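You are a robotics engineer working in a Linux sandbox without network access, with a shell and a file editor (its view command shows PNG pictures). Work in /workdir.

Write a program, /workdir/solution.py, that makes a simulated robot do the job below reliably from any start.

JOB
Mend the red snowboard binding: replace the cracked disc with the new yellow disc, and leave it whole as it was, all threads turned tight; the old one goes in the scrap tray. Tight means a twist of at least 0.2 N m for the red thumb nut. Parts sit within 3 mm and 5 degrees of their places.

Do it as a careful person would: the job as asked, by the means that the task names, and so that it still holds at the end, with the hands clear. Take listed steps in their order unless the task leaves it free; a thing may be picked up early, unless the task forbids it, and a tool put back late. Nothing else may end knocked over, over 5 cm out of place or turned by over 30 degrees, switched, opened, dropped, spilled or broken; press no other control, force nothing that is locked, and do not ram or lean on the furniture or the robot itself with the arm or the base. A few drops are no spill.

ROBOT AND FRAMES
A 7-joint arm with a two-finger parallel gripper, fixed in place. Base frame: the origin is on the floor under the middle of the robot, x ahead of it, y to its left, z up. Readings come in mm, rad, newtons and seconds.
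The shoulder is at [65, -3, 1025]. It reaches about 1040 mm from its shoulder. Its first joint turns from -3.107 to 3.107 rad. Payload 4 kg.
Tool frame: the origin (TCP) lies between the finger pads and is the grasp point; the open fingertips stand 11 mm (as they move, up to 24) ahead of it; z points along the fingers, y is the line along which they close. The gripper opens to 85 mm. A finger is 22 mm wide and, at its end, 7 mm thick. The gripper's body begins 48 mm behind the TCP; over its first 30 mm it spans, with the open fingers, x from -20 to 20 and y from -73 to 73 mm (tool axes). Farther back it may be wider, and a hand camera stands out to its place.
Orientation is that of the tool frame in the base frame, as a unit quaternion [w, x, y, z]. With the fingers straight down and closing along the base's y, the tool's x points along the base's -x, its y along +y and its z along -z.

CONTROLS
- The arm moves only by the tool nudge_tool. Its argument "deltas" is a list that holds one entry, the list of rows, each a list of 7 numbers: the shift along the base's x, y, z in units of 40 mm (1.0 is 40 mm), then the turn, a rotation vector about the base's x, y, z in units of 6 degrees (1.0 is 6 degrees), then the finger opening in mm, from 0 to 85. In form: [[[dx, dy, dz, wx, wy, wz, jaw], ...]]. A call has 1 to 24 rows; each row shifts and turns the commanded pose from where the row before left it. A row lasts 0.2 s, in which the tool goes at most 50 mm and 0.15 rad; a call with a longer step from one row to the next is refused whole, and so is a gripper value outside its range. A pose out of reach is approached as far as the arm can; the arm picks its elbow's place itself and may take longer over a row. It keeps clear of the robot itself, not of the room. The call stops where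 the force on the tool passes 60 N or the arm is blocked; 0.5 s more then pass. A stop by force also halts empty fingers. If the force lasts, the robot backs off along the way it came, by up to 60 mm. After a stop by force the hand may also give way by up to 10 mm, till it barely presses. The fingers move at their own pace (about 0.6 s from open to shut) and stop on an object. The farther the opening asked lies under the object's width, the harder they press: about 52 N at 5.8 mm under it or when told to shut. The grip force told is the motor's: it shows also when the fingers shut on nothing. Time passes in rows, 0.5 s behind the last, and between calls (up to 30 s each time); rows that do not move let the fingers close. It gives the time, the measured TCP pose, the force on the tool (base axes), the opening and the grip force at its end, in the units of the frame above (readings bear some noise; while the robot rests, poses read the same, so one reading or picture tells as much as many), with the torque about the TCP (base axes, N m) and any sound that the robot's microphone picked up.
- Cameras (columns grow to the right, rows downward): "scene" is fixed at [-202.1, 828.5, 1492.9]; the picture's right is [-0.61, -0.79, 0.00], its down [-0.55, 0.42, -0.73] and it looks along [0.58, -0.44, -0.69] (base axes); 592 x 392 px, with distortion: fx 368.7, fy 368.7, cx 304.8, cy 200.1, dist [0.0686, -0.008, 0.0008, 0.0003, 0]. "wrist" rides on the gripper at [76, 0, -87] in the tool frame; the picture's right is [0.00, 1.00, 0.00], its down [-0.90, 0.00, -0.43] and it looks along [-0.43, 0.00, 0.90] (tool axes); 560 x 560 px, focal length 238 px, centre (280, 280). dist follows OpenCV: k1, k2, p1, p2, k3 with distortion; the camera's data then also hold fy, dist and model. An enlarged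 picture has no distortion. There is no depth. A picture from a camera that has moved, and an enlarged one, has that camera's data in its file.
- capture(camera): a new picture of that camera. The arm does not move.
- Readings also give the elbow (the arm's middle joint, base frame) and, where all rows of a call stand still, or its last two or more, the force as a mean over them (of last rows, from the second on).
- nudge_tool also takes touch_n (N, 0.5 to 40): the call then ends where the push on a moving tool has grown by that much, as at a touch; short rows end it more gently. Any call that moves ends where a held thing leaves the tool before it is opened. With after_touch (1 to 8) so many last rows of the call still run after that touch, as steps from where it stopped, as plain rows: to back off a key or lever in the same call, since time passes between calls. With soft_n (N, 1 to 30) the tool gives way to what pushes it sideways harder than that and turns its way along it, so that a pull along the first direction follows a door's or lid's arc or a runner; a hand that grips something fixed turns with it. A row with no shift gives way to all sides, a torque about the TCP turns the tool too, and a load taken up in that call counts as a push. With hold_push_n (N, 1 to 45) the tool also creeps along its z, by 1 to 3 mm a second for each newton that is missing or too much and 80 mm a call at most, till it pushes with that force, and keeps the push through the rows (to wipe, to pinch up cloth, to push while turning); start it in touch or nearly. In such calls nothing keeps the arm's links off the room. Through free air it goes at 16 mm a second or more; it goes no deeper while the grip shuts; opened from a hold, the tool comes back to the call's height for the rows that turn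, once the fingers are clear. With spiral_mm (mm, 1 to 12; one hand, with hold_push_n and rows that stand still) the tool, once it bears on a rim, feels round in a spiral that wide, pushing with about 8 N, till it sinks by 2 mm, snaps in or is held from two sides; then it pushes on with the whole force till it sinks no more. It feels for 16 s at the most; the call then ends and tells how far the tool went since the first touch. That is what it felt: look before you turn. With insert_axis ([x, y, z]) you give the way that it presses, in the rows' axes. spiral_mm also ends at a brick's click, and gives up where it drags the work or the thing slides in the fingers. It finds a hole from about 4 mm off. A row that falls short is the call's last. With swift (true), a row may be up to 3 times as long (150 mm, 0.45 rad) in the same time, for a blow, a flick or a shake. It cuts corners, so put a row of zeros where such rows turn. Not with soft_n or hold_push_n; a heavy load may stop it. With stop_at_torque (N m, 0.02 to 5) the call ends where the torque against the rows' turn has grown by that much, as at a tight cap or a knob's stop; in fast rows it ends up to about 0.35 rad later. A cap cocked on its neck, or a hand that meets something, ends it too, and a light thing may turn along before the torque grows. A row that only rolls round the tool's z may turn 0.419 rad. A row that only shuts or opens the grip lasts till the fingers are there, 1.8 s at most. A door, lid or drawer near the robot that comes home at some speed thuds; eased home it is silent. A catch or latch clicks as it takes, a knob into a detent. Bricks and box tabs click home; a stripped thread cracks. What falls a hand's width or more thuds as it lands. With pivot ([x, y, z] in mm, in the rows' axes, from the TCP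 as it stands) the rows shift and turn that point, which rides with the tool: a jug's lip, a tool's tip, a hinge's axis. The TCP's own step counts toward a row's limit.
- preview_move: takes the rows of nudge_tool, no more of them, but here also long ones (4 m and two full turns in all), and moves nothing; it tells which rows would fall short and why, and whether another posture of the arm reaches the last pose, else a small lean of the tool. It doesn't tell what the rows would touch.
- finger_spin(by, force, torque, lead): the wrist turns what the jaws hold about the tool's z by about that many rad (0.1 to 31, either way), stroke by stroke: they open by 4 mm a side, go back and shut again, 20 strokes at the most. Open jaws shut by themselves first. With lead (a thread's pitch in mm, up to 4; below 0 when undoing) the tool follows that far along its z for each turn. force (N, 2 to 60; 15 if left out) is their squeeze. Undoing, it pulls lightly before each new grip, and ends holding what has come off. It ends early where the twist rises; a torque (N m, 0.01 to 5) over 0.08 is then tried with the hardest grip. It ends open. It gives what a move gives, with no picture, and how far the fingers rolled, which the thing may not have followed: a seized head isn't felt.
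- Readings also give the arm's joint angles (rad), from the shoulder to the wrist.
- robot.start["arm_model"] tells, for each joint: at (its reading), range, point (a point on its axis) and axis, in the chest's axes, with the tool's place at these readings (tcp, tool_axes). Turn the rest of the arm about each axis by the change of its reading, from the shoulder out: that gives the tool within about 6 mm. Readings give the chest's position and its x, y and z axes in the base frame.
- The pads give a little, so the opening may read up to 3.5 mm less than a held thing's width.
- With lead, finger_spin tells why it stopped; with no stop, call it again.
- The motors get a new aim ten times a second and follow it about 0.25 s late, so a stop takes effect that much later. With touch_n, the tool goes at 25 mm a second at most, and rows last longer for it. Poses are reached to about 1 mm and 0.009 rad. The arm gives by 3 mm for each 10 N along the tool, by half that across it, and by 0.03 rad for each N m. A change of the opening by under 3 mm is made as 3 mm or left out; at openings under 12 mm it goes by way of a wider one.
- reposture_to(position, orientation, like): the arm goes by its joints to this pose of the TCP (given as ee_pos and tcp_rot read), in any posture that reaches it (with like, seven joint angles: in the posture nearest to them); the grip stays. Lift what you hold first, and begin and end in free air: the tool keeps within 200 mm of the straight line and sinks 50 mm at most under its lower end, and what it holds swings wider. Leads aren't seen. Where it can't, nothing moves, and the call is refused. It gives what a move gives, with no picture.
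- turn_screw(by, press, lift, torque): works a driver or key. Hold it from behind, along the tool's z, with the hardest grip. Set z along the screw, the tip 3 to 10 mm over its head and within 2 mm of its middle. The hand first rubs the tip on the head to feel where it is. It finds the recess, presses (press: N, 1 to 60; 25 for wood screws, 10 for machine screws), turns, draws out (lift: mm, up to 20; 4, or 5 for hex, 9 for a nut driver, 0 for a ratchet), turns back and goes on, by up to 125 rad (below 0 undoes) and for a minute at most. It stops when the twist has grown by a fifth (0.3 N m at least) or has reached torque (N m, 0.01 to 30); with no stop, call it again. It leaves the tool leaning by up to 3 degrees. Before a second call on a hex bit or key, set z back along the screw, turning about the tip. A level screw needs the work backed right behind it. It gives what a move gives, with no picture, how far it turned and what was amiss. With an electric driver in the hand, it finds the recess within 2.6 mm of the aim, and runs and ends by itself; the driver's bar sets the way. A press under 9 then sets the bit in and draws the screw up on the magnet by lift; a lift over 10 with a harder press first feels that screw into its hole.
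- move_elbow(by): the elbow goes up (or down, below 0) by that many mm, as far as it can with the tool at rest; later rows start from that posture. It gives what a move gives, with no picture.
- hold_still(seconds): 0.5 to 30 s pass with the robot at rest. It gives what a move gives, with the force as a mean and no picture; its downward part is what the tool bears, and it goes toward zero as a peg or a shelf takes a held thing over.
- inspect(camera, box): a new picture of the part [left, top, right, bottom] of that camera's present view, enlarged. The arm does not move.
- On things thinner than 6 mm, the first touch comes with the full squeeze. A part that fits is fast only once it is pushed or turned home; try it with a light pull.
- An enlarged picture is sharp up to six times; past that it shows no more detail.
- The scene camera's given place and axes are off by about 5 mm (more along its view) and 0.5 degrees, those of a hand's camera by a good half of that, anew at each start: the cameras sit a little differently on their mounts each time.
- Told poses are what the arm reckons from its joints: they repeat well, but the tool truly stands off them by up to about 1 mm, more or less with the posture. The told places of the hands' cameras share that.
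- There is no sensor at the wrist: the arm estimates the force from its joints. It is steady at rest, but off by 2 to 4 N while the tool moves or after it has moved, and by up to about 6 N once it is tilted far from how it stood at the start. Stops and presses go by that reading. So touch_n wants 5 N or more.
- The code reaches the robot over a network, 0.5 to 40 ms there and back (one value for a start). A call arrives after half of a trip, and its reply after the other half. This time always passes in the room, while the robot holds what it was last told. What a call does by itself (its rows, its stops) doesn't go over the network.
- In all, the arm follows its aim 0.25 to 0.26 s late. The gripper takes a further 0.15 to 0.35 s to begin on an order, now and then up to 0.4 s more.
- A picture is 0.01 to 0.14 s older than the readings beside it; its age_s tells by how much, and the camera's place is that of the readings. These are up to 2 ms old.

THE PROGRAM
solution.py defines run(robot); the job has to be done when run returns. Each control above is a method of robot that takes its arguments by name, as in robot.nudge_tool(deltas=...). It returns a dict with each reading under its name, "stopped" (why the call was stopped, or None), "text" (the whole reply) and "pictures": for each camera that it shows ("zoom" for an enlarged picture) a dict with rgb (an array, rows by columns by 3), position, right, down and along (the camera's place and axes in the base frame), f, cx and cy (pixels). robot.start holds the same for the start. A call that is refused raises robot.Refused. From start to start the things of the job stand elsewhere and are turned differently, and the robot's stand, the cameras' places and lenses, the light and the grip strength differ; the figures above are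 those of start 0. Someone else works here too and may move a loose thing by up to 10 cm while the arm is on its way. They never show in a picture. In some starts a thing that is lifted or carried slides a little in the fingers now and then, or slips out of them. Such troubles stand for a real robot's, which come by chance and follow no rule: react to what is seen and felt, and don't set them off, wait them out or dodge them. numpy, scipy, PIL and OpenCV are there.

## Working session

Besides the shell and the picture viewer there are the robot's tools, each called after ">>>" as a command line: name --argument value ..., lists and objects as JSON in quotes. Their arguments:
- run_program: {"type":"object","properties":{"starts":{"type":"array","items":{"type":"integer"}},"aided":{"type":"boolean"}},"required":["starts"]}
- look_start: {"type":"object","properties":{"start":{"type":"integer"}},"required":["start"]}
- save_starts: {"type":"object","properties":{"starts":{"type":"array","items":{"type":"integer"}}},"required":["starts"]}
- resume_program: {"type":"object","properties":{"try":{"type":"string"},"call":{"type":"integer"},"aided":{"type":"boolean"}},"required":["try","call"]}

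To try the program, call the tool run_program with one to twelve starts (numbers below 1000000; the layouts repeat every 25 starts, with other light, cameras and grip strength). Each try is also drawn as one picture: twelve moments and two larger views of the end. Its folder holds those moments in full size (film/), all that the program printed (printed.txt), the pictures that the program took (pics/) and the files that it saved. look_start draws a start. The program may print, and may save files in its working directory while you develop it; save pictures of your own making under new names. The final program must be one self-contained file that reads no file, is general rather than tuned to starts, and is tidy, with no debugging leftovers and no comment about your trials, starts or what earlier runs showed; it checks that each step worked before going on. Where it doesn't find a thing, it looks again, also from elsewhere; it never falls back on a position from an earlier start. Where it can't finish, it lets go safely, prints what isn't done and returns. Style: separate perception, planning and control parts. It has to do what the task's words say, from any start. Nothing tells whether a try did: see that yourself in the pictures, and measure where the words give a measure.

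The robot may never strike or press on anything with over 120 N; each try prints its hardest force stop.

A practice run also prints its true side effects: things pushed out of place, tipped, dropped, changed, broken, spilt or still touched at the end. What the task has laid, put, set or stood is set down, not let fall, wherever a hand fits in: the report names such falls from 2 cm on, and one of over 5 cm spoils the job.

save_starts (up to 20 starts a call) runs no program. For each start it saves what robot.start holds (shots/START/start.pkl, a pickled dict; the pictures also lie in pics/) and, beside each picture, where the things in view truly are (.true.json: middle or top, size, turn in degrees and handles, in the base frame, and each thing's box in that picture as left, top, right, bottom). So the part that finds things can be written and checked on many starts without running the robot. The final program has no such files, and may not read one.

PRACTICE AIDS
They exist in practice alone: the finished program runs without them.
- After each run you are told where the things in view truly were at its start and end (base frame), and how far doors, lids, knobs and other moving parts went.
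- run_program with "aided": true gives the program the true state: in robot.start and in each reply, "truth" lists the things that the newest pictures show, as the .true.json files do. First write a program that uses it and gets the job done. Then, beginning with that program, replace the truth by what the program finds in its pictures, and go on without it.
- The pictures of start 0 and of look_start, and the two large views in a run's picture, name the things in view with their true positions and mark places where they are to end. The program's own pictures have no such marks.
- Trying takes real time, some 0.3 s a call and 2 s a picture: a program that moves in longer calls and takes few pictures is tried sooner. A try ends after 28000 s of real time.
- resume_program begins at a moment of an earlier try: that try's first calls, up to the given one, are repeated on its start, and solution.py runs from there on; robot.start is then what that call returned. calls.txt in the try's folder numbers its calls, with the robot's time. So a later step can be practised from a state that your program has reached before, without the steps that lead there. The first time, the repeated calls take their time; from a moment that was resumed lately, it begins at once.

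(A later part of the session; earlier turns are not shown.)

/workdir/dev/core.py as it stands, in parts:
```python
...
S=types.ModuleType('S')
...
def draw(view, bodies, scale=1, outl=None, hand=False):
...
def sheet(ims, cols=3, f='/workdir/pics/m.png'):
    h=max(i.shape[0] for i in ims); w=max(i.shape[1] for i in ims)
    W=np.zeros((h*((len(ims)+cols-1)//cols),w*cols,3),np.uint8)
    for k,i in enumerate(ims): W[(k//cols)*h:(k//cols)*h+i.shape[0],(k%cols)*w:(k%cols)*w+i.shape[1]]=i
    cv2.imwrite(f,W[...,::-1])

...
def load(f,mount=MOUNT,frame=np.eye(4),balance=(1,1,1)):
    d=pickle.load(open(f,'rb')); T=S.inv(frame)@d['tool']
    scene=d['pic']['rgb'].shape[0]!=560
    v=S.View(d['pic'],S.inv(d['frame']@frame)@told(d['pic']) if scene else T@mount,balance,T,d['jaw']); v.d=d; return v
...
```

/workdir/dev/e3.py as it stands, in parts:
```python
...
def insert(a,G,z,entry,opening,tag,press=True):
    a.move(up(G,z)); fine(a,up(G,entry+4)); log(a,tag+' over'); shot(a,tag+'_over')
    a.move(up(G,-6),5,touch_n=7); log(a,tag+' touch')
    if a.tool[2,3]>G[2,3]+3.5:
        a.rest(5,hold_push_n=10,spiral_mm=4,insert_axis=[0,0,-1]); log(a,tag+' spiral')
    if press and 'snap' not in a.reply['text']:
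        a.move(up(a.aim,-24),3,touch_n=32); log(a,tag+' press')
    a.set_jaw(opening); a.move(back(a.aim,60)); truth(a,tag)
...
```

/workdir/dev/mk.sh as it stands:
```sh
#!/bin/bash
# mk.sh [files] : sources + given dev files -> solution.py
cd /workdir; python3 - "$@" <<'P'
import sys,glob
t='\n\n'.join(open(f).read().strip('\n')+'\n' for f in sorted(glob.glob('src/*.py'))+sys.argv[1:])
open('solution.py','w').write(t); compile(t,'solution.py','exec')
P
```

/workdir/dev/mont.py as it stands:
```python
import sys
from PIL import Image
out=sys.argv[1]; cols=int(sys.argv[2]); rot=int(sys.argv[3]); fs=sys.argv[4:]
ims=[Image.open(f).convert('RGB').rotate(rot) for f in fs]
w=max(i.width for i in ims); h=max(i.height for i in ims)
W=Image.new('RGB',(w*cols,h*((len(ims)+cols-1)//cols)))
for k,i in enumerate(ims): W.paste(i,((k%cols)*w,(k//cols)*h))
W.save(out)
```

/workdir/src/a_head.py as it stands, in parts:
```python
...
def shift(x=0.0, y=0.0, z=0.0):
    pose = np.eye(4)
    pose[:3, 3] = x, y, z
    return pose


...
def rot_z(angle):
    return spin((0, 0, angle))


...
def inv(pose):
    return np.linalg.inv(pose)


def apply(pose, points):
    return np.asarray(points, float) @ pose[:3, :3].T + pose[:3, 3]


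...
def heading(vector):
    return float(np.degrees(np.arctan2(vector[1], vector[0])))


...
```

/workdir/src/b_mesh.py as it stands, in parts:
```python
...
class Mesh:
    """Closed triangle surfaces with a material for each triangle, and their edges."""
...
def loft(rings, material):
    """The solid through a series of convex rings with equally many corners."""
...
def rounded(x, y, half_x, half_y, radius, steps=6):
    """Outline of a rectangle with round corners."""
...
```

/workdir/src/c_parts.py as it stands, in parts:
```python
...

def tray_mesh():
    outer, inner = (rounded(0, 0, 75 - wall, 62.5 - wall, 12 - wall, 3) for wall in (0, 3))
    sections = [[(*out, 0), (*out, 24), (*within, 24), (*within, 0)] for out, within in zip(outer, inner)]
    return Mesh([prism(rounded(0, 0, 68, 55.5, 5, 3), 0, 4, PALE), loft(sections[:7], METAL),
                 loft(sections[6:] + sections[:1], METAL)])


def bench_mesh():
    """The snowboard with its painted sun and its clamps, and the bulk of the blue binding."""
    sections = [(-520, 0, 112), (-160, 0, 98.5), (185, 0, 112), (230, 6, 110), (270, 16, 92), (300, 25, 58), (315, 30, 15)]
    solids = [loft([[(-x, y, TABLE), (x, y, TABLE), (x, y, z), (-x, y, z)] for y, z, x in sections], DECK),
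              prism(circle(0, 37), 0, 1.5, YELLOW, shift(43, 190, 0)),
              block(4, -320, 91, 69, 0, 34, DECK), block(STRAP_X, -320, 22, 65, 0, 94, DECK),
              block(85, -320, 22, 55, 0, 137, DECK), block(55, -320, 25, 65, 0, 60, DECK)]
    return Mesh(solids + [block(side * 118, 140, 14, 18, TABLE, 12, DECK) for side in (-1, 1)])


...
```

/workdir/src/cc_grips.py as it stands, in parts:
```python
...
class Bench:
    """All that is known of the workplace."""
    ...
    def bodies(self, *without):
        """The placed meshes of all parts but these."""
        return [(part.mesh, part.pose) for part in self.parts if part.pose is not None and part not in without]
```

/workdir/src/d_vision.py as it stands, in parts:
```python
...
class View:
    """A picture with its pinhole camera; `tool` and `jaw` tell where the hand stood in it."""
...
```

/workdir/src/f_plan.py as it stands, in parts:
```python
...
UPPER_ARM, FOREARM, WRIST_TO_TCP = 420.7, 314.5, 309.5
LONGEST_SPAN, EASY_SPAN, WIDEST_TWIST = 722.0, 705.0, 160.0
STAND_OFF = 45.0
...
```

```bash
cd /workdir; sed -i 's/LONGEST_SPAN, EASY_SPAN, WIDEST_TWIST = 722.0, 705.0/LONGEST_SPAN, EASY_SPAN, WIDEST_TWIST = 726.0, 705.0/' src/f_plan.py
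cat > dev/x1.py <<'E'
_steps=Job.steps
Job.steps=lambda s:list(_steps(s))[:3]
E
dev/mk.sh dev/dbg.py dev/x1.py
```

```text
(no output)
```

>>> run_program --starts '[0,2,3,6,8,11]' --aided true

```text
start 0: the program ran to its end; ended at 130 s after 80 calls; force stops 0; side effects: none; picture: runs/017_start0/film.png
truly, at the start (base frame, mm): red baseplate middle [452.0, 353.0, 788.0], turned -45.0 degrees; yellow disc middle [465.0, 607.0, 748.0], turned -120.0 degrees; red-striped footbed middle [452.0, 353.0, 792.0], turned -45.0 degrees; red highback middle [497.0, 398.0, 849.0], turned -45.0 degrees; red strap middle [424.0, 325.0, 829.0], turned -45.0 degrees; cracked disc middle [449.0, 350.0, 781.0], turned -45.0 degrees; bind scrap top [113.0, 580.0, 744.0], turned -45.0 degrees; scrap tray middle [113.0, 580.0, 752.0], turned -45.0 degrees
truly, at the end (base frame, mm): red baseplate middle [452.0, 353.0, 788.0], turned -45.0 degrees; yellow disc middle [465.0, 607.0, 748.0], turned -120.0 degrees; red-striped footbed middle [452.0, 353.0, 792.0], turned -45.0 degrees; red strap middle [424.0, 325.0, 829.0], turned -45.0 degrees; cracked disc middle [449.0, 350.0, 781.0], turned -45.0 degrees; bind scrap top [113.0, 580.0, 744.0], turned -45.0 degrees; scrap tray middle [113.0, 580.0, 752.0], turned -45.0 degrees
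[0] spots 001 [[522.0, 368.0, 838.0], [402.0, 379.0, 838.0]]
[8] recognise 002 [10.  0. 68.] [-8.1 15. -4.9][ 0. -0. -0.4] 0.92 1s
[19] calibrate 003 [ 1.1 -0.  3.2][-0. -0.  0.1] 0.94 post [-522.   29.  253.] z 772.19 TRUTH-err [0.1 0.3 0.6] dyaw 0.1 tilt 0.0/0
[25]    ! stopped in row 13: F changed by as much as was asked; the commanded pose now lies on the row's line, as far al
[25] feel 21.5 p=[  -0.8 -119.7   23.9] l=[-0. -0.] f=-103 F=[-2. -0.  2.] w=0.0
[26] calibrate 004 [-0. -0. -0.5][-0. -0.  0.1] 0.94 post [-522.   30.  253.] z 771.66 TRUTH-err [0.  0.3 0.1] dyaw 0.2 tilt 0.0/0
[26] search yellow disc
[33]  spots 005 [[191.0, 179.0, -10.0], [183.0, 139.0, -10.0]]
[45]  recognise 006 [191. 179. -10.] [193.5 169.9 -32.2][ -0.5 -0.1 105.2] 0.97 2s
[45] found [193.5 169.9 -32.2][ -0.5 -0.1 105.2] TRUTH-err [-0.2  0.5  0.4] dyaw 0.4 tilt 0.4/0
[45] search scrap tray
[51]  spots 007 [[-66.0, 388.0, -10.0], [305.0, 149.0, -10.0], [302.0, 298.0, -10.0]]
[59]  recognise 008 [-66. 388. -10.] [-71.1 401.2 -25.1][ 0.2 0.5 90.1] 0.23 3s
[74]  recognise 009 [305. 149. -10.] [345.3 164.7 52.4][ 0.2  0.1 178.1] 0.24 3s
[91]  recognise 010 [302. 298. -10.] [310.8 253.7 96.4][ 0.2 0.1 64. ] 0.13 4s
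[98]  spots 011 [[-66.0, 387.0, -10.0], [305.0, 147.0, -10.0], [302.0, 297.0, -10.0]]
[101]  spots 012 [[302.0, 292.0, -10.0], [296.0, 202.0, -10.0], [-22.0, 462.0, -10.0]]
[113]  recognise 013 [296. 202. -10.] [332.5 199.3 59.8][ 0.4 -0.3 87.9] 0.26 4s
[130]  recognise 014 [-22. 462. -10.] [-65.7 407.7 -16.8][-0.1 0.8 90.1] 0.76 3s
[130] found [-65.7 407.7 -16.8][-0.1 0.8 90.1] TRUTH-err [ 7.8  7.6 22.9] dyaw 0.4 tilt 0.7/None
The binding is mended and the cracked disc lies in the scrap tray.
real 269 cpu 25

start 2: the program ran to its end; ended at 247 s after 136 calls; force stops 0; side effects: none; picture: runs/017_start2/film.png
truly, at the start (base frame, mm): red baseplate middle [346.0, 388.0, 788.0], turned -45.0 degrees; yellow disc middle [268.0, 772.0, 748.0], turned 26.0 degrees; red-striped footbed middle [346.0, 389.0, 792.0], turned -45.0 degrees; red highback middle [391.0, 434.0, 849.0], turned -45.0 degrees; red strap middle [318.0, 361.0, 829.0], turned -45.0 degrees; cracked disc middle [343.0, 385.0, 781.0], turned -45.0 degrees; bind scrap top [66.0, 624.0, 744.0], turned -82.0 degrees
truly, at the end (base frame, mm): red baseplate middle [346.0, 388.0, 788.0], turned -45.0 degrees; yellow disc middle [268.0, 772.0, 748.0], turned 26.0 degrees; red-striped footbed middle [346.0, 389.0, 792.0], turned -45.0 degrees; red highback middle [391.0, 434.0, 849.0], turned -45.0 degrees; red strap middle [318.0, 361.0, 829.0], turned -45.0 degrees; cracked disc middle [343.0, 385.0, 781.0], turned -45.0 degrees; bind scrap top [66.0, 624.0, 744.0], turned -82.0 degrees; blue highback middle [617.0, 207.0, 849.0], turned -45.0 degrees; blue strap middle [544.0, 134.0, 829.0], turned -45.0 degrees; blue-striped footbed middle [572.0, 162.0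, 792.0], turned -45.0 degrees; blue baseplate middle [572.0, 162.0, 788.0], turned -45.0 degrees; green disc middle [569.0, 159.0, 781.0], turned -45.0 degrees
] feel 20.3 p=[  -0.1 -119.2   22.7] l=[0. 0.] f=-92 F=[-1.  1.  1.] w=0.0
[24] calibrate 004 [-0.1 -0.1 -1.7][-0. -0.  0.1] 0.93 post [-472.  -74.  254.] z 771.32 TRUTH-err [-0.1  0.5 -0.3] dyaw -0.1 tilt 0.0/0
[24] search yellow disc
[31]  spots 005 [[214.0, 329.0, -10.0]]
[42]  recognise 006 [214. 329. -10.] [219.6 326.3 -31.3][ 0.2 0.3 70.8] 0.99 2s
[42] found [219.6 326.3 -31.3][ 0.2 0.3 70.8] TRUTH-err [-0.3 -0.4  0.8] dyaw -0.3 tilt 0.3/0
[42] search scrap tray
[48]  spots 007 [[-20.0, 377.0, -10.0], [270.0, 31.0, -10.0], [270.0, 177.0, -10.0]]
[56]  recognise 008 [-20. 377. -10.] [-28. 364.6 -28.7][ 0.1 0.1 53. ] 0.59 3s
[74]  recognise 009 [270.  31. -10.] [340.8 41.  7.2][ 0.3  0.3 114.1] 0.14 3s
[85]  recognise 010 [270. 177. -10.] [309.9 183.4 63. ][-0.2 -0.1 93. ] 0.16 4s
[92]  spots 011 [[-21.0, 378.0, -10.0], [271.0, 175.0, -10.0], [270.0, 30.0, -10.0]]
[95]  spots 012 [[302.0, 212.0, -10.0], [5.0, 410.0, -10.0]]
[106]  recognise 013 [302. 212. -10.] [315.5 184.5 100.5][-0.1 -0. 78.2] 0.12 3s
[118]  recognise 014 [  5. 410. -10.] [-28.7 365.2 -28.9][-0.6 0.6 53.5] 0.55 3s
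[123]  spots 015 [[-11.0, 385.0, -10.0], [293.0, 27.0, -10.0], [286.0, 179.0, -10.0]]
[134]  recognise 016 [293.  27. -10.] [356.6 35.4 42.9][-0. -0.1 81.7] 0.34 3s
[141]  spots 017 [[-28.0, 372.0, -10.0], [290.0, 35.0, -10.0], [267.0, 172.0, -10.0]]
[144]  spots 018 [[291.0, 67.0, -10.0], [-23.0, 380.0, -10.0], [293.0, 209.0, -10.0]]
[154]  recognise 019 [291.  67. -10.] [352.8 87.5 51.9][ 0.1 0.1 90.6] 0.24 3s
[162]  spots 020 [[293.0, 73.0, -10.0], [303.0, -92.0, -10.0], [274.0, 189.0, -10.0]]
[172]  recognise 021 [303. -92. -10.] [323.5 -90.9 59.9][-0.2 -0.  1.6] 0.12 4s
[179]  spots 022 [[288.0, 56.0, -10.0], [257.0, -98.0, -10.0], [241.0, 134.0, -10.0]]
[190]  recognise 023 [257. -98. -10.] [342.3 -95.  18.2][ 0.  0.1 94.6] 0.48 3s
[202]  recognise 024 [241. 134. -10.] [276.1 118.2 66.3][-0.2 0.2 94.7] 0.25 3s
[210]  spots 025 [[293.0, -168.0, -10.0], [254.0, -75.0, -10.0], [125.0, -462.0, -10.0]]
[221]  recognise 026 [ 293. -168.  -10.] [ 327.2 -145.4  56.6][-0.1 -0.3 4.6] 0.33 3s
[232]  recognise 027 [254. -75. -10.] [344.5 -84.  9.2][ 0. -0.1 94.5] 0.49 3s
[247]  recognise 028 [ 125. -462.  -10.] [ 41.5 -540.5  0. ][-0.  0. -7.9] 0.12 4s
[247] EXC in search Trouble('the scrap tray is nowhere to be found') p=[  52.9 -489.   148.6] l=[ 15. -38.] f=22 F=[-1.  1. -0.] w=85.3
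Stopped: the scrap tray is nowhere to be found. Not done: find the scrap tray.
real 507 cpu 51

start 3: the program ran to its end; ended at 300 s after 177 calls; force stops 0; side effects: none; picture: runs/017_start3/film.png
truly, at the start (base frame, mm): red baseplate middle [519.0, 80.0, 788.0], turned -90.0 degrees; yellow disc middle [631.0, 568.0, 748.0], turned -154.0 degrees; red-striped footbed middle [520.0, 80.0, 792.0], turned -90.0 degrees; red highback middle [583.0, 80.0, 849.0], turned -90.0 degrees; red strap middle [480.0, 80.0, 829.0], turned -90.0 degrees; cracked disc middle [515.0, 80.0, 781.0], turned -90.0 degrees; bind scrap top [440.0, 480.0, 744.0], turned -90.0 degrees; blue strap middle [480.0, -240.0, 829.0], turned -90.0 degrees; blue highback middle [583.0, -240.0, 849.0], turned -90.0 degrees; blue-striped footbed middle [519.0, -240.0, 792.0], turned -90.0 degrees; green disc middle [515.0, -240.0, 781.0], turned -90.0 degrees; blue baseplate middle [519.0, -240.0, 788.0], turned -90.0 degrees
truly, at the end (base frame, mm): red baseplate middle [519.0, 80.0, 788.0], turned -90.0 degrees; yellow disc middle [631.0, 568.0, 748.0], turned -154.0 degrees; red-striped footbed middle [520.0, 80.0, 792.0], turned -90.0 degrees; red highback middle [583.0, 80.0, 849.0], turned -90.0 degrees; red strap middle [480.0, 80.0, 829.0], turned -90.0 degrees; cracked disc middle [515.0, 80.0, 781.0], turned -90.0 degrees; bind scrap top [440.0, 480.0, 744.0], turned -90.0 degrees; blue highback middle [583.0, -240.0, 849.0], turned -90.0 degrees; blue strap middle [480.0, -240.0, 829.0], turned -90.0 degrees; blue-striped footbed middle [519.0, -240.0, 792.0], turned -90.0 degrees; blue baseplate middle [519.0, -240.0, 788.0], turned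 -90.0 degrees; green disc middle [515.0, -240.0, 781.0], turned -90.0 degrees
153.] 0.06 4s
[96]  spots 011 [[295.0, 212.0, -10.0], [-59.0, 391.0, -10.0], [283.0, 357.0, -10.0]]
[108]  recognise 012 [283. 357. -10.] [329.5 353.  62.2][ 0.  0.1 91.7] 0.22 3s
[115]  spots 013 [[285.0, 362.0, -10.0], [318.0, 241.0, -10.0], [-29.0, 463.0, -10.0]]
[127]  recognise 014 [318. 241. -10.] [392.8 273.4 10.5][-0.1 -0.1 79.2] 0.16 3s
[144]  recognise 015 [-29. 463. -10.] [-76.2 402.3 -28.9][-0.7 1. 89.9] 0.57 3s
[151]  spots 016 [[298.0, 226.0, -10.0], [-50.0, 423.0, -10.0], [300.0, 386.0, -10.0]]
[159]  recognise 017 [-50. 423. -10.] [-75.6 402.4 -27.8][-0.5 1.4 90.4] 0.58 3s
[171]  recognise 018 [300. 386. -10.] [315.6 369.7 125.2][ 0.  0.1 93. ] 0.2 3s
[178]  spots 019 [[-72.0, 405.0, -10.0], [286.0, 231.0, -10.0], [244.0, 331.0, -10.0]]
[190]  recognise 020 [286. 231. -10.] [307.9 226.3 117.2][-0. -0. 3.] 0.25 4s
[202]  recognise 021 [244. 331. -10.] [265.2 316.6 129.2][-0. -0.1 93. ] 0.29 3s
[210]  spots 022 [[-69.0, 392.0, -10.0], [296.0, 232.0, -10.0], [298.0, 401.0, -10.0]]
[213]  spots 023 [[303.0, 28.0, -10.0], [294.0, 190.0, -10.0], [301.0, 115.0, -10.0]]
[224]  recognise 024 [303.  28. -10.] [348.  48.4 52.2][-0.6 -0.3 93.7] 0.57 3s
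[236]  recognise 025 [294. 190. -10.] [360.4 208.4 57.6][-0.1 0.1 77.8] 0.26 3s
[246]  recognise 026 [301. 115. -10.] [320.8 82.9 88.6][ 0.6 0.7 93. ] 0.36 3s
[259]  spots 027 [[289.0, 22.0, -10.0], [277.0, 109.0, -10.0], [24.0, 15.0, -10.0]]
[270]  recognise 028 [277. 109. -10.] [350.5 97.4 13.8][ 0. -0.2 92.8] 0.35 3s
[280]  recognise 029 [ 24.  15. -10.] [-40.9 76.3 -24.6][ 0.  0. 70.7] 0.0 1s
[286]  spots 030 [[126.0, -462.0, -10.0]]
[294]    ! out of reach, approached as far as the arm can: row 11 (row 11: joint 1 at its end (1 is at the shoulder); short by 4.0 mm and 0.0
[296]    ! out of reach, approached as far as the arm can: row 1 (row 1: joint 1 at its end (1 is at the shoulder); short by 4.0 mm and 0.087
[298]    ! out of reach, approached as far as the arm can: row 1 (row 1: joint 1 at its end (1 is at the shoulder); short by 4.0 mm and 0.087
[300]    ! out of reach, approached as far as the arm can: row 1 (row 1: joint 1 at its end (1 is at the shoulder); short by 4.0 mm and 0.087
[300]  recognise 031 [ 126. -462.  -10.] [ 36.2 -547.4  6.6][ 0.  0. 161.6] 0.2 3s
[300] EXC in search Trouble('the scrap tray is nowhere to be found') p=[ 138.5 -409.8  165.4] l=[-23.  -3.] f=-43 F=[ 2.  2. -1.] w=85.2
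Stopped: the scrap tray is nowhere to be found. Not done: find the scrap tray.
real 624 cpu 58

start 6: the program ran to its end; ended at 88 s after 48 calls; force stops 0; side effects: none; picture: runs/017_start6/film.png
truly, at the start (base frame, mm): red baseplate middle [487.0, 459.0, 788.0], turned -45.0 degrees; yellow disc middle [380.0, 792.0, 748.0], turned -98.0 degrees; red-striped footbed middle [487.0, 459.0, 792.0], turned -45.0 degrees; red highback middle [532.0, 504.0, 849.0], turned -45.0 degrees; red strap middle [460.0, 431.0, 829.0], turned -45.0 degrees; cracked disc middle [484.0, 456.0, 781.0], turned -45.0 degrees; bind scrap top [204.0, 701.0, 744.0], turned 140.0 degrees
truly, at the end (base frame, mm): red baseplate middle [487.0, 459.0, 788.0], turned -45.0 degrees; yellow disc middle [380.0, 792.0, 748.0], turned -98.0 degrees; red-striped footbed middle [487.0, 459.0, 792.0], turned -45.0 degrees; red highback middle [532.0, 504.0, 849.0], turned -45.0 degrees; red strap middle [460.0, 431.0, 829.0], turned -45.0 degrees; cracked disc middle [484.0, 456.0, 781.0], turned -45.0 degrees; bind scrap top [204.0, 701.0, 744.0], turned 140.0 degrees; leaflet middle [648.0, 815.0, 873.0], turned -52.0 degrees; scrap tray middle [204.0, 701.0, 752.0], turned 140.0 degrees
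[0] spots 001 [[472.0, 473.0, 838.0], [592.0, 493.0, 838.0], [444.0, 556.0, 838.0]]
[10] recognise 002 [10.  0. 68.] [0.2 7.1 8. ][ 0. -0. -0.2] 0.92 1s
[20] calibrate 003 [-0.8 -3.1 -2.1][-0. -0. -0.] 0.93 post [-623.  -26.  253.] z 772.32 TRUTH-err [ 1.3 -0.4  0.7] dyaw -0.3 tilt 0.0/0
[26]    ! stopped in row 13: F changed by as much as was asked; the commanded pose now lies on the row's line, as far al
[26] feel 22.1 p=[  -0.1 -119.4   24.5] l=[0. 0.] f=-97 F=[-1. -0.  1.] w=0.0
[27] calibrate 004 [ 0. -0.  0.1][-0. -0. -0.1] 0.93 post [-623.  -27.  253.] z 772.38 TRUTH-err [ 1.3 -0.4  0.8] dyaw -0.5 tilt 0.0/0
[27] search yellow disc
[35]  spots 005 [[153.0, 313.0, -10.0], [180.0, 342.0, -10.0]]
[46]  recognise 006 [153. 313. -10.] [161.1 313.7 -33.4][ 0.  -0.7 127.3] 0.82 2s
[46] found [161.1 313.7 -33.4][ 0.  -0.7 127.3] TRUTH-err [1.  0.8 0. ] dyaw -0.2 tilt 0.5/0
[46] search scrap tray
[52]  spots 007 [[-31.0, 374.0, -10.0], [297.0, 159.0, -10.0], [305.0, 305.0, -10.0]]
[70]  recognise 008 [-31. 374. -10.] [-28. 375.2 -32. ][-0.1 -0.6 95.1] 0.55 3s
[81]  recognise 009 [297. 159. -10.] [348.3 187.8 15.9][-0.1 -0.2 68.9] 0.17 4s
[87]    ! the wrist leant on something, up to 27 N | stopped in row 7: the arm was blocked; the commanded pose is now the measured one
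[88] EXC in search Trouble("something is in the arm's way") p=[234.2 178.6 111.4] l=[ 61. -36.] f=60 F=[-2.  0.  0.] w=85.1
Stopped: something is in the arm's way. Not done: find the scrap tray.
real 179 cpu 17

start 8: the program ran to its end; ended at 237 s after 127 calls; force stops 1, the hardest at 60 N; side effects: none; picture: runs/017_start8/film.png
truly, at the start (base frame, mm): red baseplate middle [452.0, 424.0, 788.0], turned -45.0 degrees; yellow disc middle [265.0, 786.0, 748.0], turned 152.0 degrees; red-striped footbed middle [452.0, 424.0, 792.0], turned -45.0 degrees; red highback middle [497.0, 469.0, 849.0], turned -45.0 degrees; red strap middle [424.0, 396.0, 829.0], turned -45.0 degrees; cracked disc middle [449.0, 421.0, 781.0], turned -45.0 degrees; bind scrap top [113.0, 651.0, 744.0], turned -45.0 degrees
truly, at the end (base frame, mm): red baseplate middle [452.0, 424.0, 788.0], turned -45.0 degrees; yellow disc middle [265.0, 786.0, 748.0], turned 152.0 degrees; red-striped footbed middle [452.0, 424.0, 792.0], turned -45.0 degrees; red highback middle [497.0, 469.0, 849.0], turned -45.0 degrees; red strap middle [424.0, 396.0, 829.0], turned -45.0 degrees; cracked disc middle [449.0, 421.0, 781.0], turned -45.0 degrees; bind scrap top [113.0, 651.0, 744.0], turned -45.0 degrees; blue highback middle [722.0, 242.0, 849.0], turned -45.0 degrees; blue-striped footbed middle [677.0, 197.0, 792.0], turned -45.0 degrees; blue baseplate middle [677.0, 196.0, 788.0], turned -45.0 degrees; blue strap middle [650.0, 168.0, 829.0], turned -45.0 degrees; leaflet middle [704.0, 683.0, 873.0], turned -33.0 degrees
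 commanded pose now lies on the row's line, as far al
[23] feel 21.4 p=[  -1.2 -119.3   23.8] l=[-0.  0.] f=-98 F=[ 2. -0.  4.] w=0.0
[24] calibrate 004 [-0. -0. -0.7][0. 0. 0.2] 0.93 post [-572.  -19.  254.] z 770.73 TRUTH-err [-1.2 -0.4 -0.8] dyaw 0.3 tilt 0.0/0
[24] search yellow disc
[31]  spots 005 [[128.0, 390.0, -10.0], [147.0, 359.0, -10.0], [159.0, 638.0, -10.0]]
[42]  recognise 006 [128. 390. -10.] [131.5 386.9 -31.4][ 0.1 0.5 17.1] 0.96 2s
[42] found [131.5 386.9 -31.4][ 0.1 0.5 17.1] TRUTH-err [ 0.3 -1.1  0.1] dyaw 0.4 tilt 0.5/0
[42] search scrap tray
[48]  spots 007 [[290.0, 159.0, -10.0], [291.0, 51.0, -10.0], [-62.0, 385.0, -10.0]]
[60]  recognise 008 [290. 159. -10.] [332.6 167.8  0.3][ 0.3 -0.6 102. ] 0.26 3s
[73]  recognise 009 [291.  51. -10.] [332.4 57.8 68.7][ 0.1 -0.1 53.4] 0.08 3s
[85]  recognise 010 [-62. 385. -10.] [-72.2 400.5 -25.4][-0.3 -0.2 90.1] 0.53 2s
[91]  spots 011 [[290.0, 158.0, -10.0], [290.0, 52.0, -10.0], [-65.0, 385.0, -10.0]]
[93]  spots 012 [[300.0, 203.0, -10.0], [-18.0, 462.0, -10.0]]
[103]  recognise 013 [300. 203. -10.] [334.1 170.4 80.7][-0. -0.2 11.7] 0.26 3s
[117]  recognise 014 [-18. 462. -10.] [-71.7 399.9 -32.7][ 0.1 -0.5 89.8] 0.42 3s
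[125]  spots 015 [[304.0, 14.0, -10.0], [291.0, 156.0, -10.0], [-29.0, 438.0, -10.0]]
[135]    ! the wrist leant on something, up to 4 N
[138]  recognise 016 [304.  14. -10.] [353.4  7.  66.4][ 0.2 -0.1 38.4] 0.08 2s
[151]  recognise 017 [-29. 438. -10.] [-70.5 401. -24.9][-0.3 0.3 90. ] 0.48 4s
[159]  spots 018 [[-69.0, 389.0, -10.0], [266.0, 144.0, -10.0], [298.0, 7.0, -10.0]]
[170]  recognise 019 [266. 144. -10.] [322.5 159.  35.4][ -0.  -0.1 138.5] 0.2 3s
[177]  spots 020 [[-72.0, 400.0, -10.0], [298.0, 24.0, -10.0], [18.0, 0.0, -10.0]]
[185]  recognise 021 [ 18.   0. -10.] [36.5 1.2 84.2][-0.1 0. 89.9] 0.2 4s
[191]  spots 022 [[299.0, 33.0, -10.0], [292.0, 178.0, -10.0], [263.0, 124.0, -10.0]]
[203]  recognise 023 [263. 124. -10.] [322. 159.  34.2][ -0. -0. 140.] 0.16 3s
[211]  spots 024 [[291.0, 28.0, -10.0], [244.0, 113.0, -10.0], [294.0, -141.0, -10.0]]
[222]  recognise 025 [244. 113. -10.] [290. 130.4 26.6][ -0.8 -0.9 101.6] 0.42 3s
[236]    ! stopped in row 11: F passed its limit at 60 N (the readings are from after the stop); the commanded pose is no
[237] EXC in search Trouble("something is in the arm's way") p=[ 204.  -249.8  135.6] l=[ 48. -45.] f=47 F=[ 4. -1. -0.] w=85.3
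Stopped: something is in the arm's way. Not done: find the scrap tray.
real 492 cpu 44

start 11: the program ran to its end; ended at 296 s after 166 calls; force stops 0; side effects: none; picture: runs/017_start11/film.png
truly, at the start (base frame, mm): red baseplate middle [452.0, 494.0, 788.0], turned -45.0 degrees; yellow disc middle [259.0, 832.0, 748.0], turned 171.0 degrees; red-striped footbed middle [452.0, 495.0, 792.0], turned -45.0 degrees; red highback middle [497.0, 540.0, 849.0], turned -45.0 degrees; red strap middle [424.0, 467.0, 829.0], turned -45.0 degrees; cracked disc middle [449.0, 492.0, 781.0], turned -45.0 degrees; bind scrap top [113.0, 721.0, 744.0], turned -45.0 degrees; scrap tray middle [113.0, 721.0, 752.0], turned -45.0 degrees
truly, at the end (base frame, mm): red baseplate middle [452.0, 494.0, 788.0], turned -45.0 degrees; yellow disc middle [259.0, 832.0, 748.0], turned 171.0 degrees; red-striped footbed middle [452.0, 495.0, 792.0], turned -45.0 degrees; red highback middle [497.0, 540.0, 849.0], turned -45.0 degrees; red strap middle [424.0, 467.0, 829.0], turned -45.0 degrees; cracked disc middle [449.0, 492.0, 781.0], turned -45.0 degrees; bind scrap top [113.0, 721.0, 744.0], turned -45.0 degrees; blue strap middle [650.0, 241.0, 829.0], turned -45.0 degrees; blue-striped footbed middle [678.0, 268.0, 792.0], turned -45.0 degrees; green disc middle [675.0, 265.0, 781.0], turned -45.0 degrees; blue baseplate middle [678.0, 268.0, 788.0], turned -45.0 degrees; blue highback middle [723.0, 314.0, 849.0], turned -45.0 degrees

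[45]  recognise 006 [105. 373. -10.] [110.8 374.1 -31.6][-0.1 0.8 36.1] 0.93 3s
[45] found [110.8 374.1 -31.6][-0.1 0.8 36.1] TRUTH-err [-0.  -0.1 -0.2] dyaw 0.7 tilt 0.8/0
[45] search scrap tray
[52]  spots 007 [[-62.0, 388.0, -10.0], [298.0, 82.0, -10.0], [321.0, 221.0, -10.0]]
[64]  recognise 008 [-62. 388. -10.] [-69.4 399.6 -24.9][-0.2 0.3 90. ] 0.62 3s
[76]  recognise 009 [298.  82. -10.] [371.1 106.6 15.7][ -0.1 -0.3 152.2] 0.25 3s
[89]  recognise 010 [321. 221. -10.] [354.7 164.6 79.1][-0.3 0. 39.6] 0.38 4s
[96]  spots 011 [[-63.0, 386.0, -10.0], [298.0, 80.0, -10.0], [321.0, 220.0, -10.0]]
[99]  spots 012 [[-30.0, 446.0, -10.0], [323.0, 241.0, -10.0]]
[112]  recognise 013 [-30. 446. -10.] [-70.1 400.9 -29.4][-0.3 0.3 88.2] 0.29 4s
[125]  recognise 014 [323. 241. -10.] [344. 160.9 77.4][ 0.1 -0.2 37.8] 0.28 3s
[132]  spots 015 [[-39.0, 430.0, -10.0], [300.0, -126.0, -10.0], [303.0, 87.0, -10.0]]
[147]  recognise 016 [ 300. -126.  -10.] [ 308.6 -111.5  88.9][-0.  0.2 76. ] 0.27 3s
[154]  spots 017 [[-72.0, 408.0, -10.0], [304.0, 151.0, -10.0], [289.0, 57.0, -10.0]]
[165]  recognise 018 [-72. 408. -10.] [-69.3 399.9 -29.9][ 0.9 -0.1 89.9] 0.48 3s
[180]  recognise 019 [304. 151. -10.] [321.7 120.2 71.7][ 0.2 -0.1 75.9] 0.19 3s
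[191]  recognise 020 [289.  57. -10.] [326.8 95.3 54.3][-0.2 0.4 75.9] 0.23 3s
[197]  spots 021 [[-71.0, 387.0, -10.0], [297.0, -99.0, -10.0], [305.0, 95.0, -10.0]]
[206]  recognise 022 [297. -99. -10.] [ 326.4 -107.7  39.8][ -0.  0.3 165.8] 0.16 3s
[212]  spots 023 [[295.0, -87.0, -10.0], [312.0, 99.0, -10.0], [321.0, 207.0, -10.0]]
[222]  recognise 024 [312.  99. -10.] [385.3 125.8 10.4][ -0.2  0.1 151.8] 0.23 3s
[230]  spots 025 [[264.0, -103.0, -10.0], [291.0, 81.0, -10.0], [259.0, -22.0, -10.0]]
[239]  recognise 026 [ 264. -103.  -10.] [327.1 -85.1 20.1][-0.1 0.2 76.5] 0.48 3s
[254]  recognise 027 [259. -22. -10.] [325.6 -43.4 78.3][ 0.1  0. 165.4] 0.27 3s
[261]  spots 028 [[280.0, -116.0, -10.0], [122.0, -464.0, -10.0], [-132.0, -462.0, -10.0]]
[271]  recognise 029 [ 280. -116.  -10.] [318.8 -97.6 32.4][-0.1 0.1 75.9] 0.29 3s
[286]  recognise 030 [ 122. -464.  -10.] [ 34.2 -527.9  5.5][-0.  0.1 -6.9] 0.11 3s
[296]  recognise 031 [-132. -462.  -10.] [ -43.2 -466.8  26. ][ -0.  -0.1 142.9] 0.02 2s
[296] EXC in search Trouble('the scrap tray is nowhere to be found') p=[-135.6 -497.8  171.7] l=[-5.  1.] f=-94 F=[ 1. -1. -0.] w=84.9
Stopped: the scrap tray is nowhere to be found. Not done: find the scrap tray.
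real 626 cpu 60
```

```bash
cd /workdir; python3 dev/mont.py pics/m.png 1 0 runs/017_start0/008_rec.jpg runs/017_start2/008_rec.jpg; python3 dev/mont.py pics/m2.png 3 0 runs/017_start3/015_rec.jpg runs/017_start3/007_spots.jpg  >/dev/null; grep -h "feel\|calibrate 004\|found" runs/017_start{3,11}/printed.txt | cut -c1-150; ls runs/017_start8/film | head -20
```

```text
[25] feel 21.4 p=[  -0.4 -117.9   23.8] l=[-0. -0.] f=110 F=[-1.  2.  0.] w=0.0
[26] calibrate 004 [-0.1 -0. -0.7][ 0. -0. -0.] 0.93 post [-454.  -81.  253.] z 771.38 TRUTH-err [-0.2 -0.1 -0.2] dyaw -0.1 tilt 0.0/0
[48] found [114.9 488.4 -31. ][ 0.3  0.3 115.7] TRUTH-err [-0.4  0.1  1. ] dyaw -0.4 tilt 0.4/0
[300] EXC in search Trouble('the scrap tray is nowhere to be found') p=[ 138.5 -409.8  165.4] l=[-23.  -3.] f=-43 F=[ 2.  2. -1.] w=85.2
Stopped: the scrap tray is nowhere to be found. Not done: find the scrap tray.
[24] feel 22.2 p=[   1.2 -119.3   24.6] l=[0. 0.] f=-94 F=[ 0. -1. -0.] w=0.0
[25] calibrate 004 [0. 0. 0.1][-0.  0.  0.2] 0.93 post [-623.  -65.  254.] z 770.53 TRUTH-err [-0.  0. -1.] dyaw 0.6 tilt 0.0/0
[45] found [110.8 374.1 -31.6][-0.1 0.8 36.1] TRUTH-err [-0.  -0.1 -0.2] dyaw 0.7 tilt 0.8/0
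[296] EXC in search Trouble('the scrap tray is nowhere to be found') p=[-135.6 -497.8  171.7] l=[-5.  1.] f=-94 F=[ 1. -1. -0.] w=84.9
Stopped: the scrap tray is nowhere to be found. Not done: find the scrap tray.
00_0s.png
01_12s.png
02_23s.png
03_47s.png
04_65s.png
05_85s.png
06_97s.png
07_117s.png
08_144s.png
09_180s.png
10_202s.png
11_237s.png
```

View /workdir/pics/m.png

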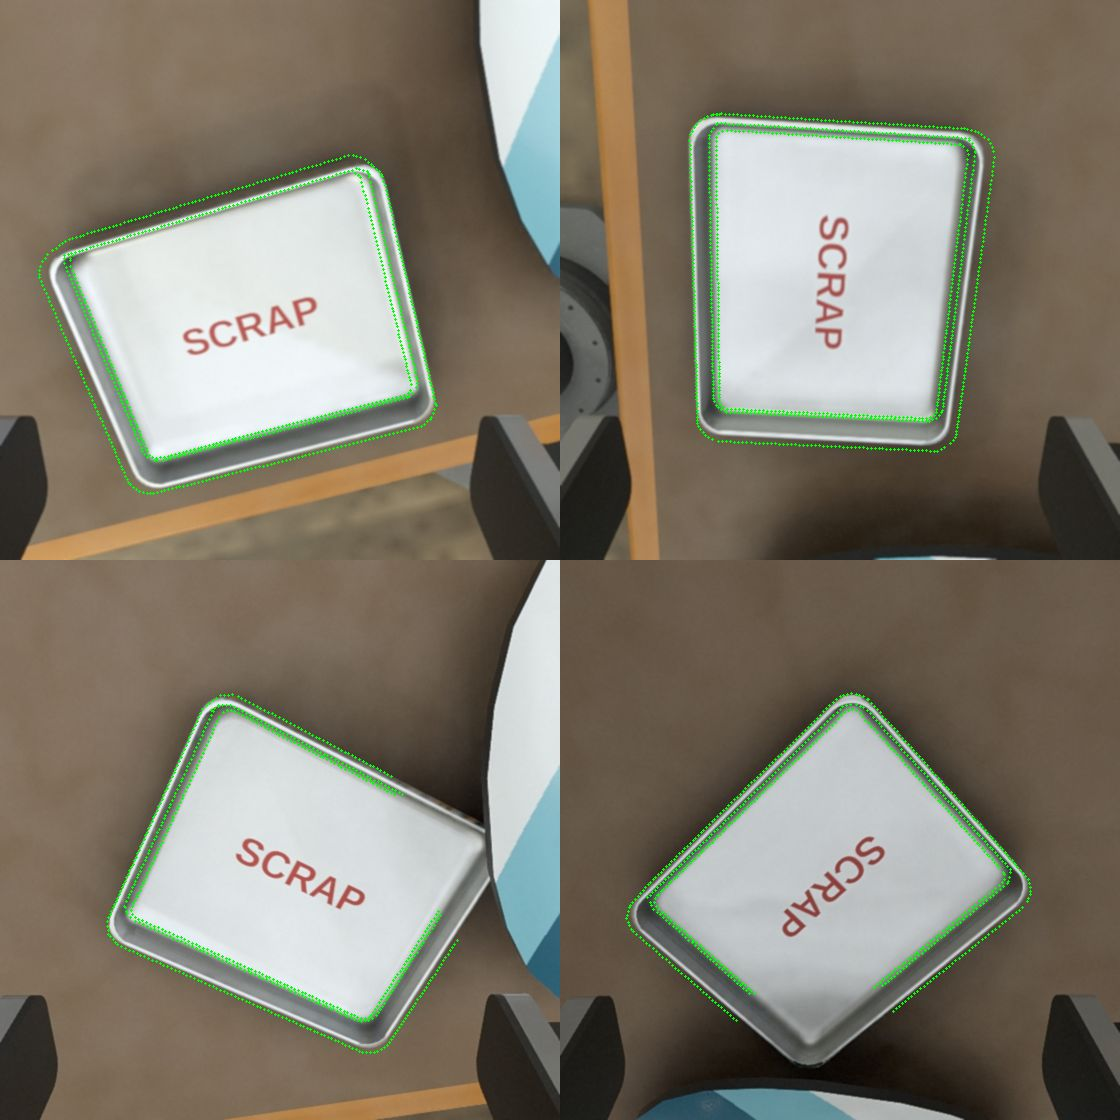

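View /workdir/runs/017_start3/film.png

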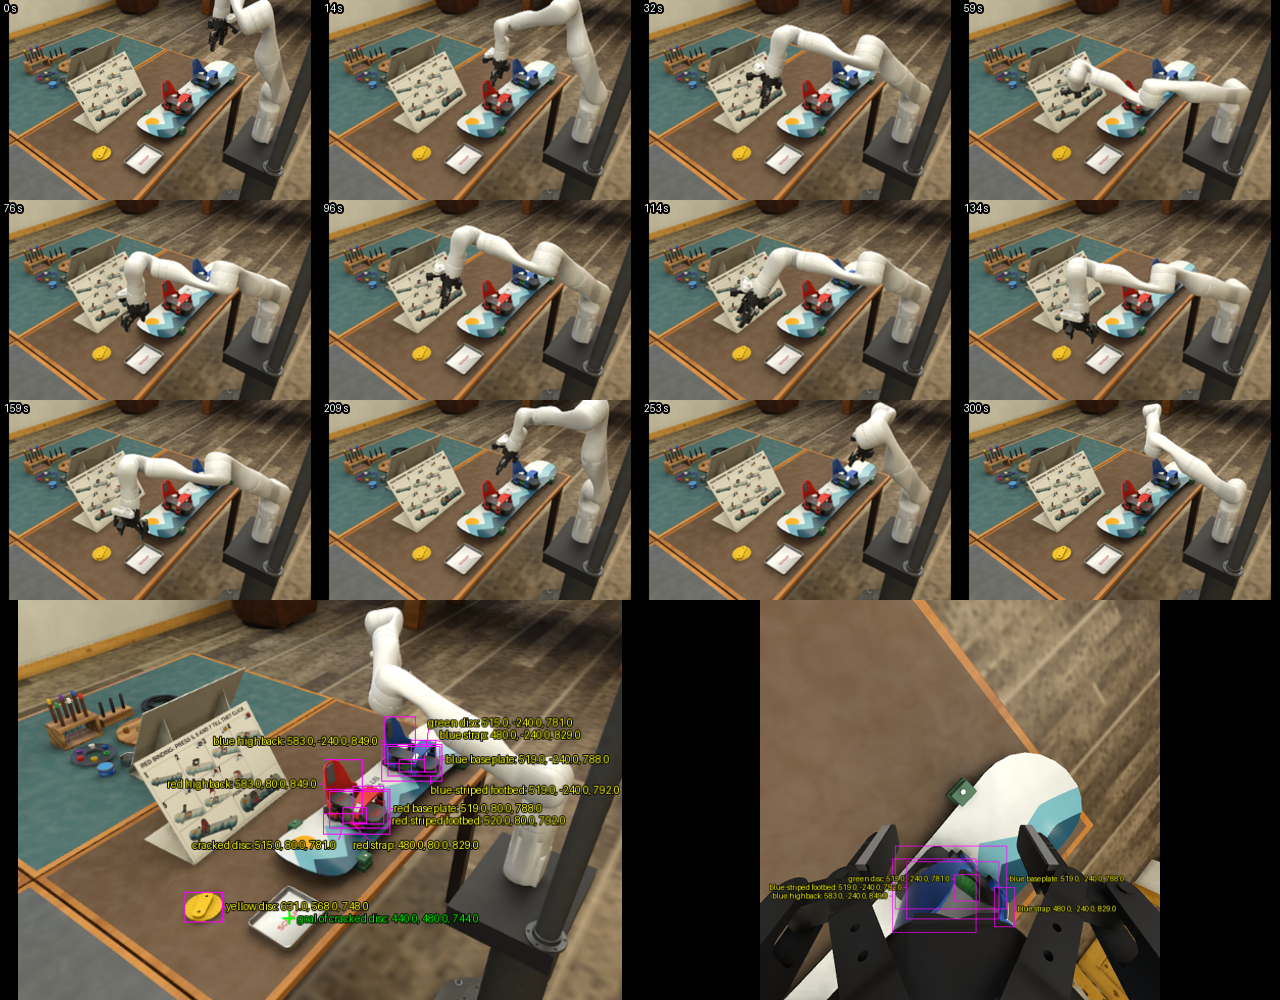

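```bash
cd /workdir; cat >> dev/core.py <<'E'
def case(f):
    d=pickle.load(open(f,'rb')); d['V']=[S.View(v['pic'],v['pose'],v['balance'],v['tool'],v['jaw']) for v in d['views']]
    b=S.Bench()
    for p,(n,pose) in zip(b.parts,d['parts']): p.pose=pose
    d['bench']=b; d['T']={x['name']:x for x in d['truth'] or []}; return d
E
python3 - <<'E'
def sub(p,a,b):
    t=open(p).read(); assert t.count(a)==1,(p,a,t.count(a)); open(p,'w').write(t.replace(a,b))
t=open('src/c_parts.py').read()
a=t.index('def tray_mesh'); b=t.index('def bench_mesh')
t=t[:a]+'''def tray_mesh(X=74, Y=61.5, Z=22):
    foot, brim, lip, floor = (np.insert(rounded(0, 0, X - inset, Y - inset, 12 - inset, 3), 2, z, axis=1)
                              for inset, z in ((5, 0), (0, Z), (3, Z), (6, 4)))
    sections = np.stack([foot, brim, lip, floor], 1)
    return Mesh([loft([foot, floor], PALE), loft(sections[:7], PALE), loft(sections[[6, 7, 8, 9, 10, 11, 0]], PALE)])


'''+t[b:]
open('src/c_parts.py','w').write(t)
E
cd dev; cat > t5.py <<'E'
from core import *
C=[case(f'/workdir/runs/017_start{k}/{n}_rec.pkl') for k,n in ((0,'008'),(0,'014'),(2,'008'),(2,'014'),(3,'015'),(6,'008'),(8,'010'),(8,'014'),(11,'008'),(11,'013'))]
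for dims in ((74,61.5,22),(75,62.5,22),(75,62.5,23.5),(73.5,61,23)):
    m=S.tray_mesh(*dims); out=[]; ims=[]
    for d in C:
        t=d['T']['bind scrap']; P0=S.shift(*S.apply(S.inv(d['frame']),t['top'])[:2],-32)@S.rot_z(t['yaw']-S.heading(d['frame'][:3,0]))
        P,a,_=S.fit(d['V'],m,P0,d['bench'].bodies(d['bench'].tray),[8,8,8,.1,.1,5],5); out.append(f"{(P[:3,3]-P0[:3,3]).round(1)} {a:.2f}")
        if len(ims)<6 and dims[0]==74: ims.append(draw(d['V'][0],[(m,P)]+d['bench'].bodies(d['bench'].tray)))
    print(dims,*out)
    if ims: sheet(ims)
E
python3 t5.py
```

```text
(74, 61.5, 22) [0.4 0.1 3.7] 0.76 [0.7 0.7 5.7] 0.74 [0.1 1.  3.4] 0.82 [0.  1.4 3.4] 0.83 [ 0.3 -0.3  5. ] 0.69 [0.7 2.6 2.9] 0.61 [-0.6 -1.4  4.1] 0.89 [-0.1 -1.   3.6] 0.77 [ 0.2 -0.6  4. ] 0.96 [ 0.9 -0.4  4.2] 0.97
(75, 62.5, 22) [-0.1 -0.   1.5] 0.89 [-0.2 -0.2  6.3] 0.76 [-0.3  0.4  1.3] 0.91 [-0.6  0.4  1.5] 0.93 [-0.7 -1.2  5.6] 0.63 [ 1.3  2.1 -0.2] 0.95 [-1.2 -1.6  1.9] 0.83 [-0.3 -2.1  0.7] 0.81 [ 0.5 -0.2  1.1] 0.80 [ 0.9 -0.4  1.4] 0.68
(75, 62.5, 23.5) [-0.1 -0.  -0. ] 0.89 [-0.3 -0.3  6. ] 0.76 [-0.3  0.5 -0.2] 0.91 [-0.6  0.4 -0. ] 0.94 [-1.2 -2.6 -0.3] 0.38 [ 1.3  2.1 -1.7] 0.95 [-1.2 -1.6  0.4] 0.83 [-0.3 -2.1 -0.8] 0.81 [ 0.5 -0.2 -0.4] 0.80 [ 0.9 -0.4 -0.1] 0.68
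(73.5, 61, 23) [0.6 0.1 3.8] 0.49 [1.1 1.1 5.3] 0.78 [0.4 1.3 3.6] 0.69 [0.3 1.9 3.4] 0.65 [0.6 0.2 4.9] 0.69 [0.7 0.8 3.3] 0.47 [-0.4 -1.3  4.2] 0.61 [ 0.  -0.6  3.7] 0.64 [ 0.  -0.8  4.3] 0.85 [ 1.  -0.5  4.6] 0.84
```

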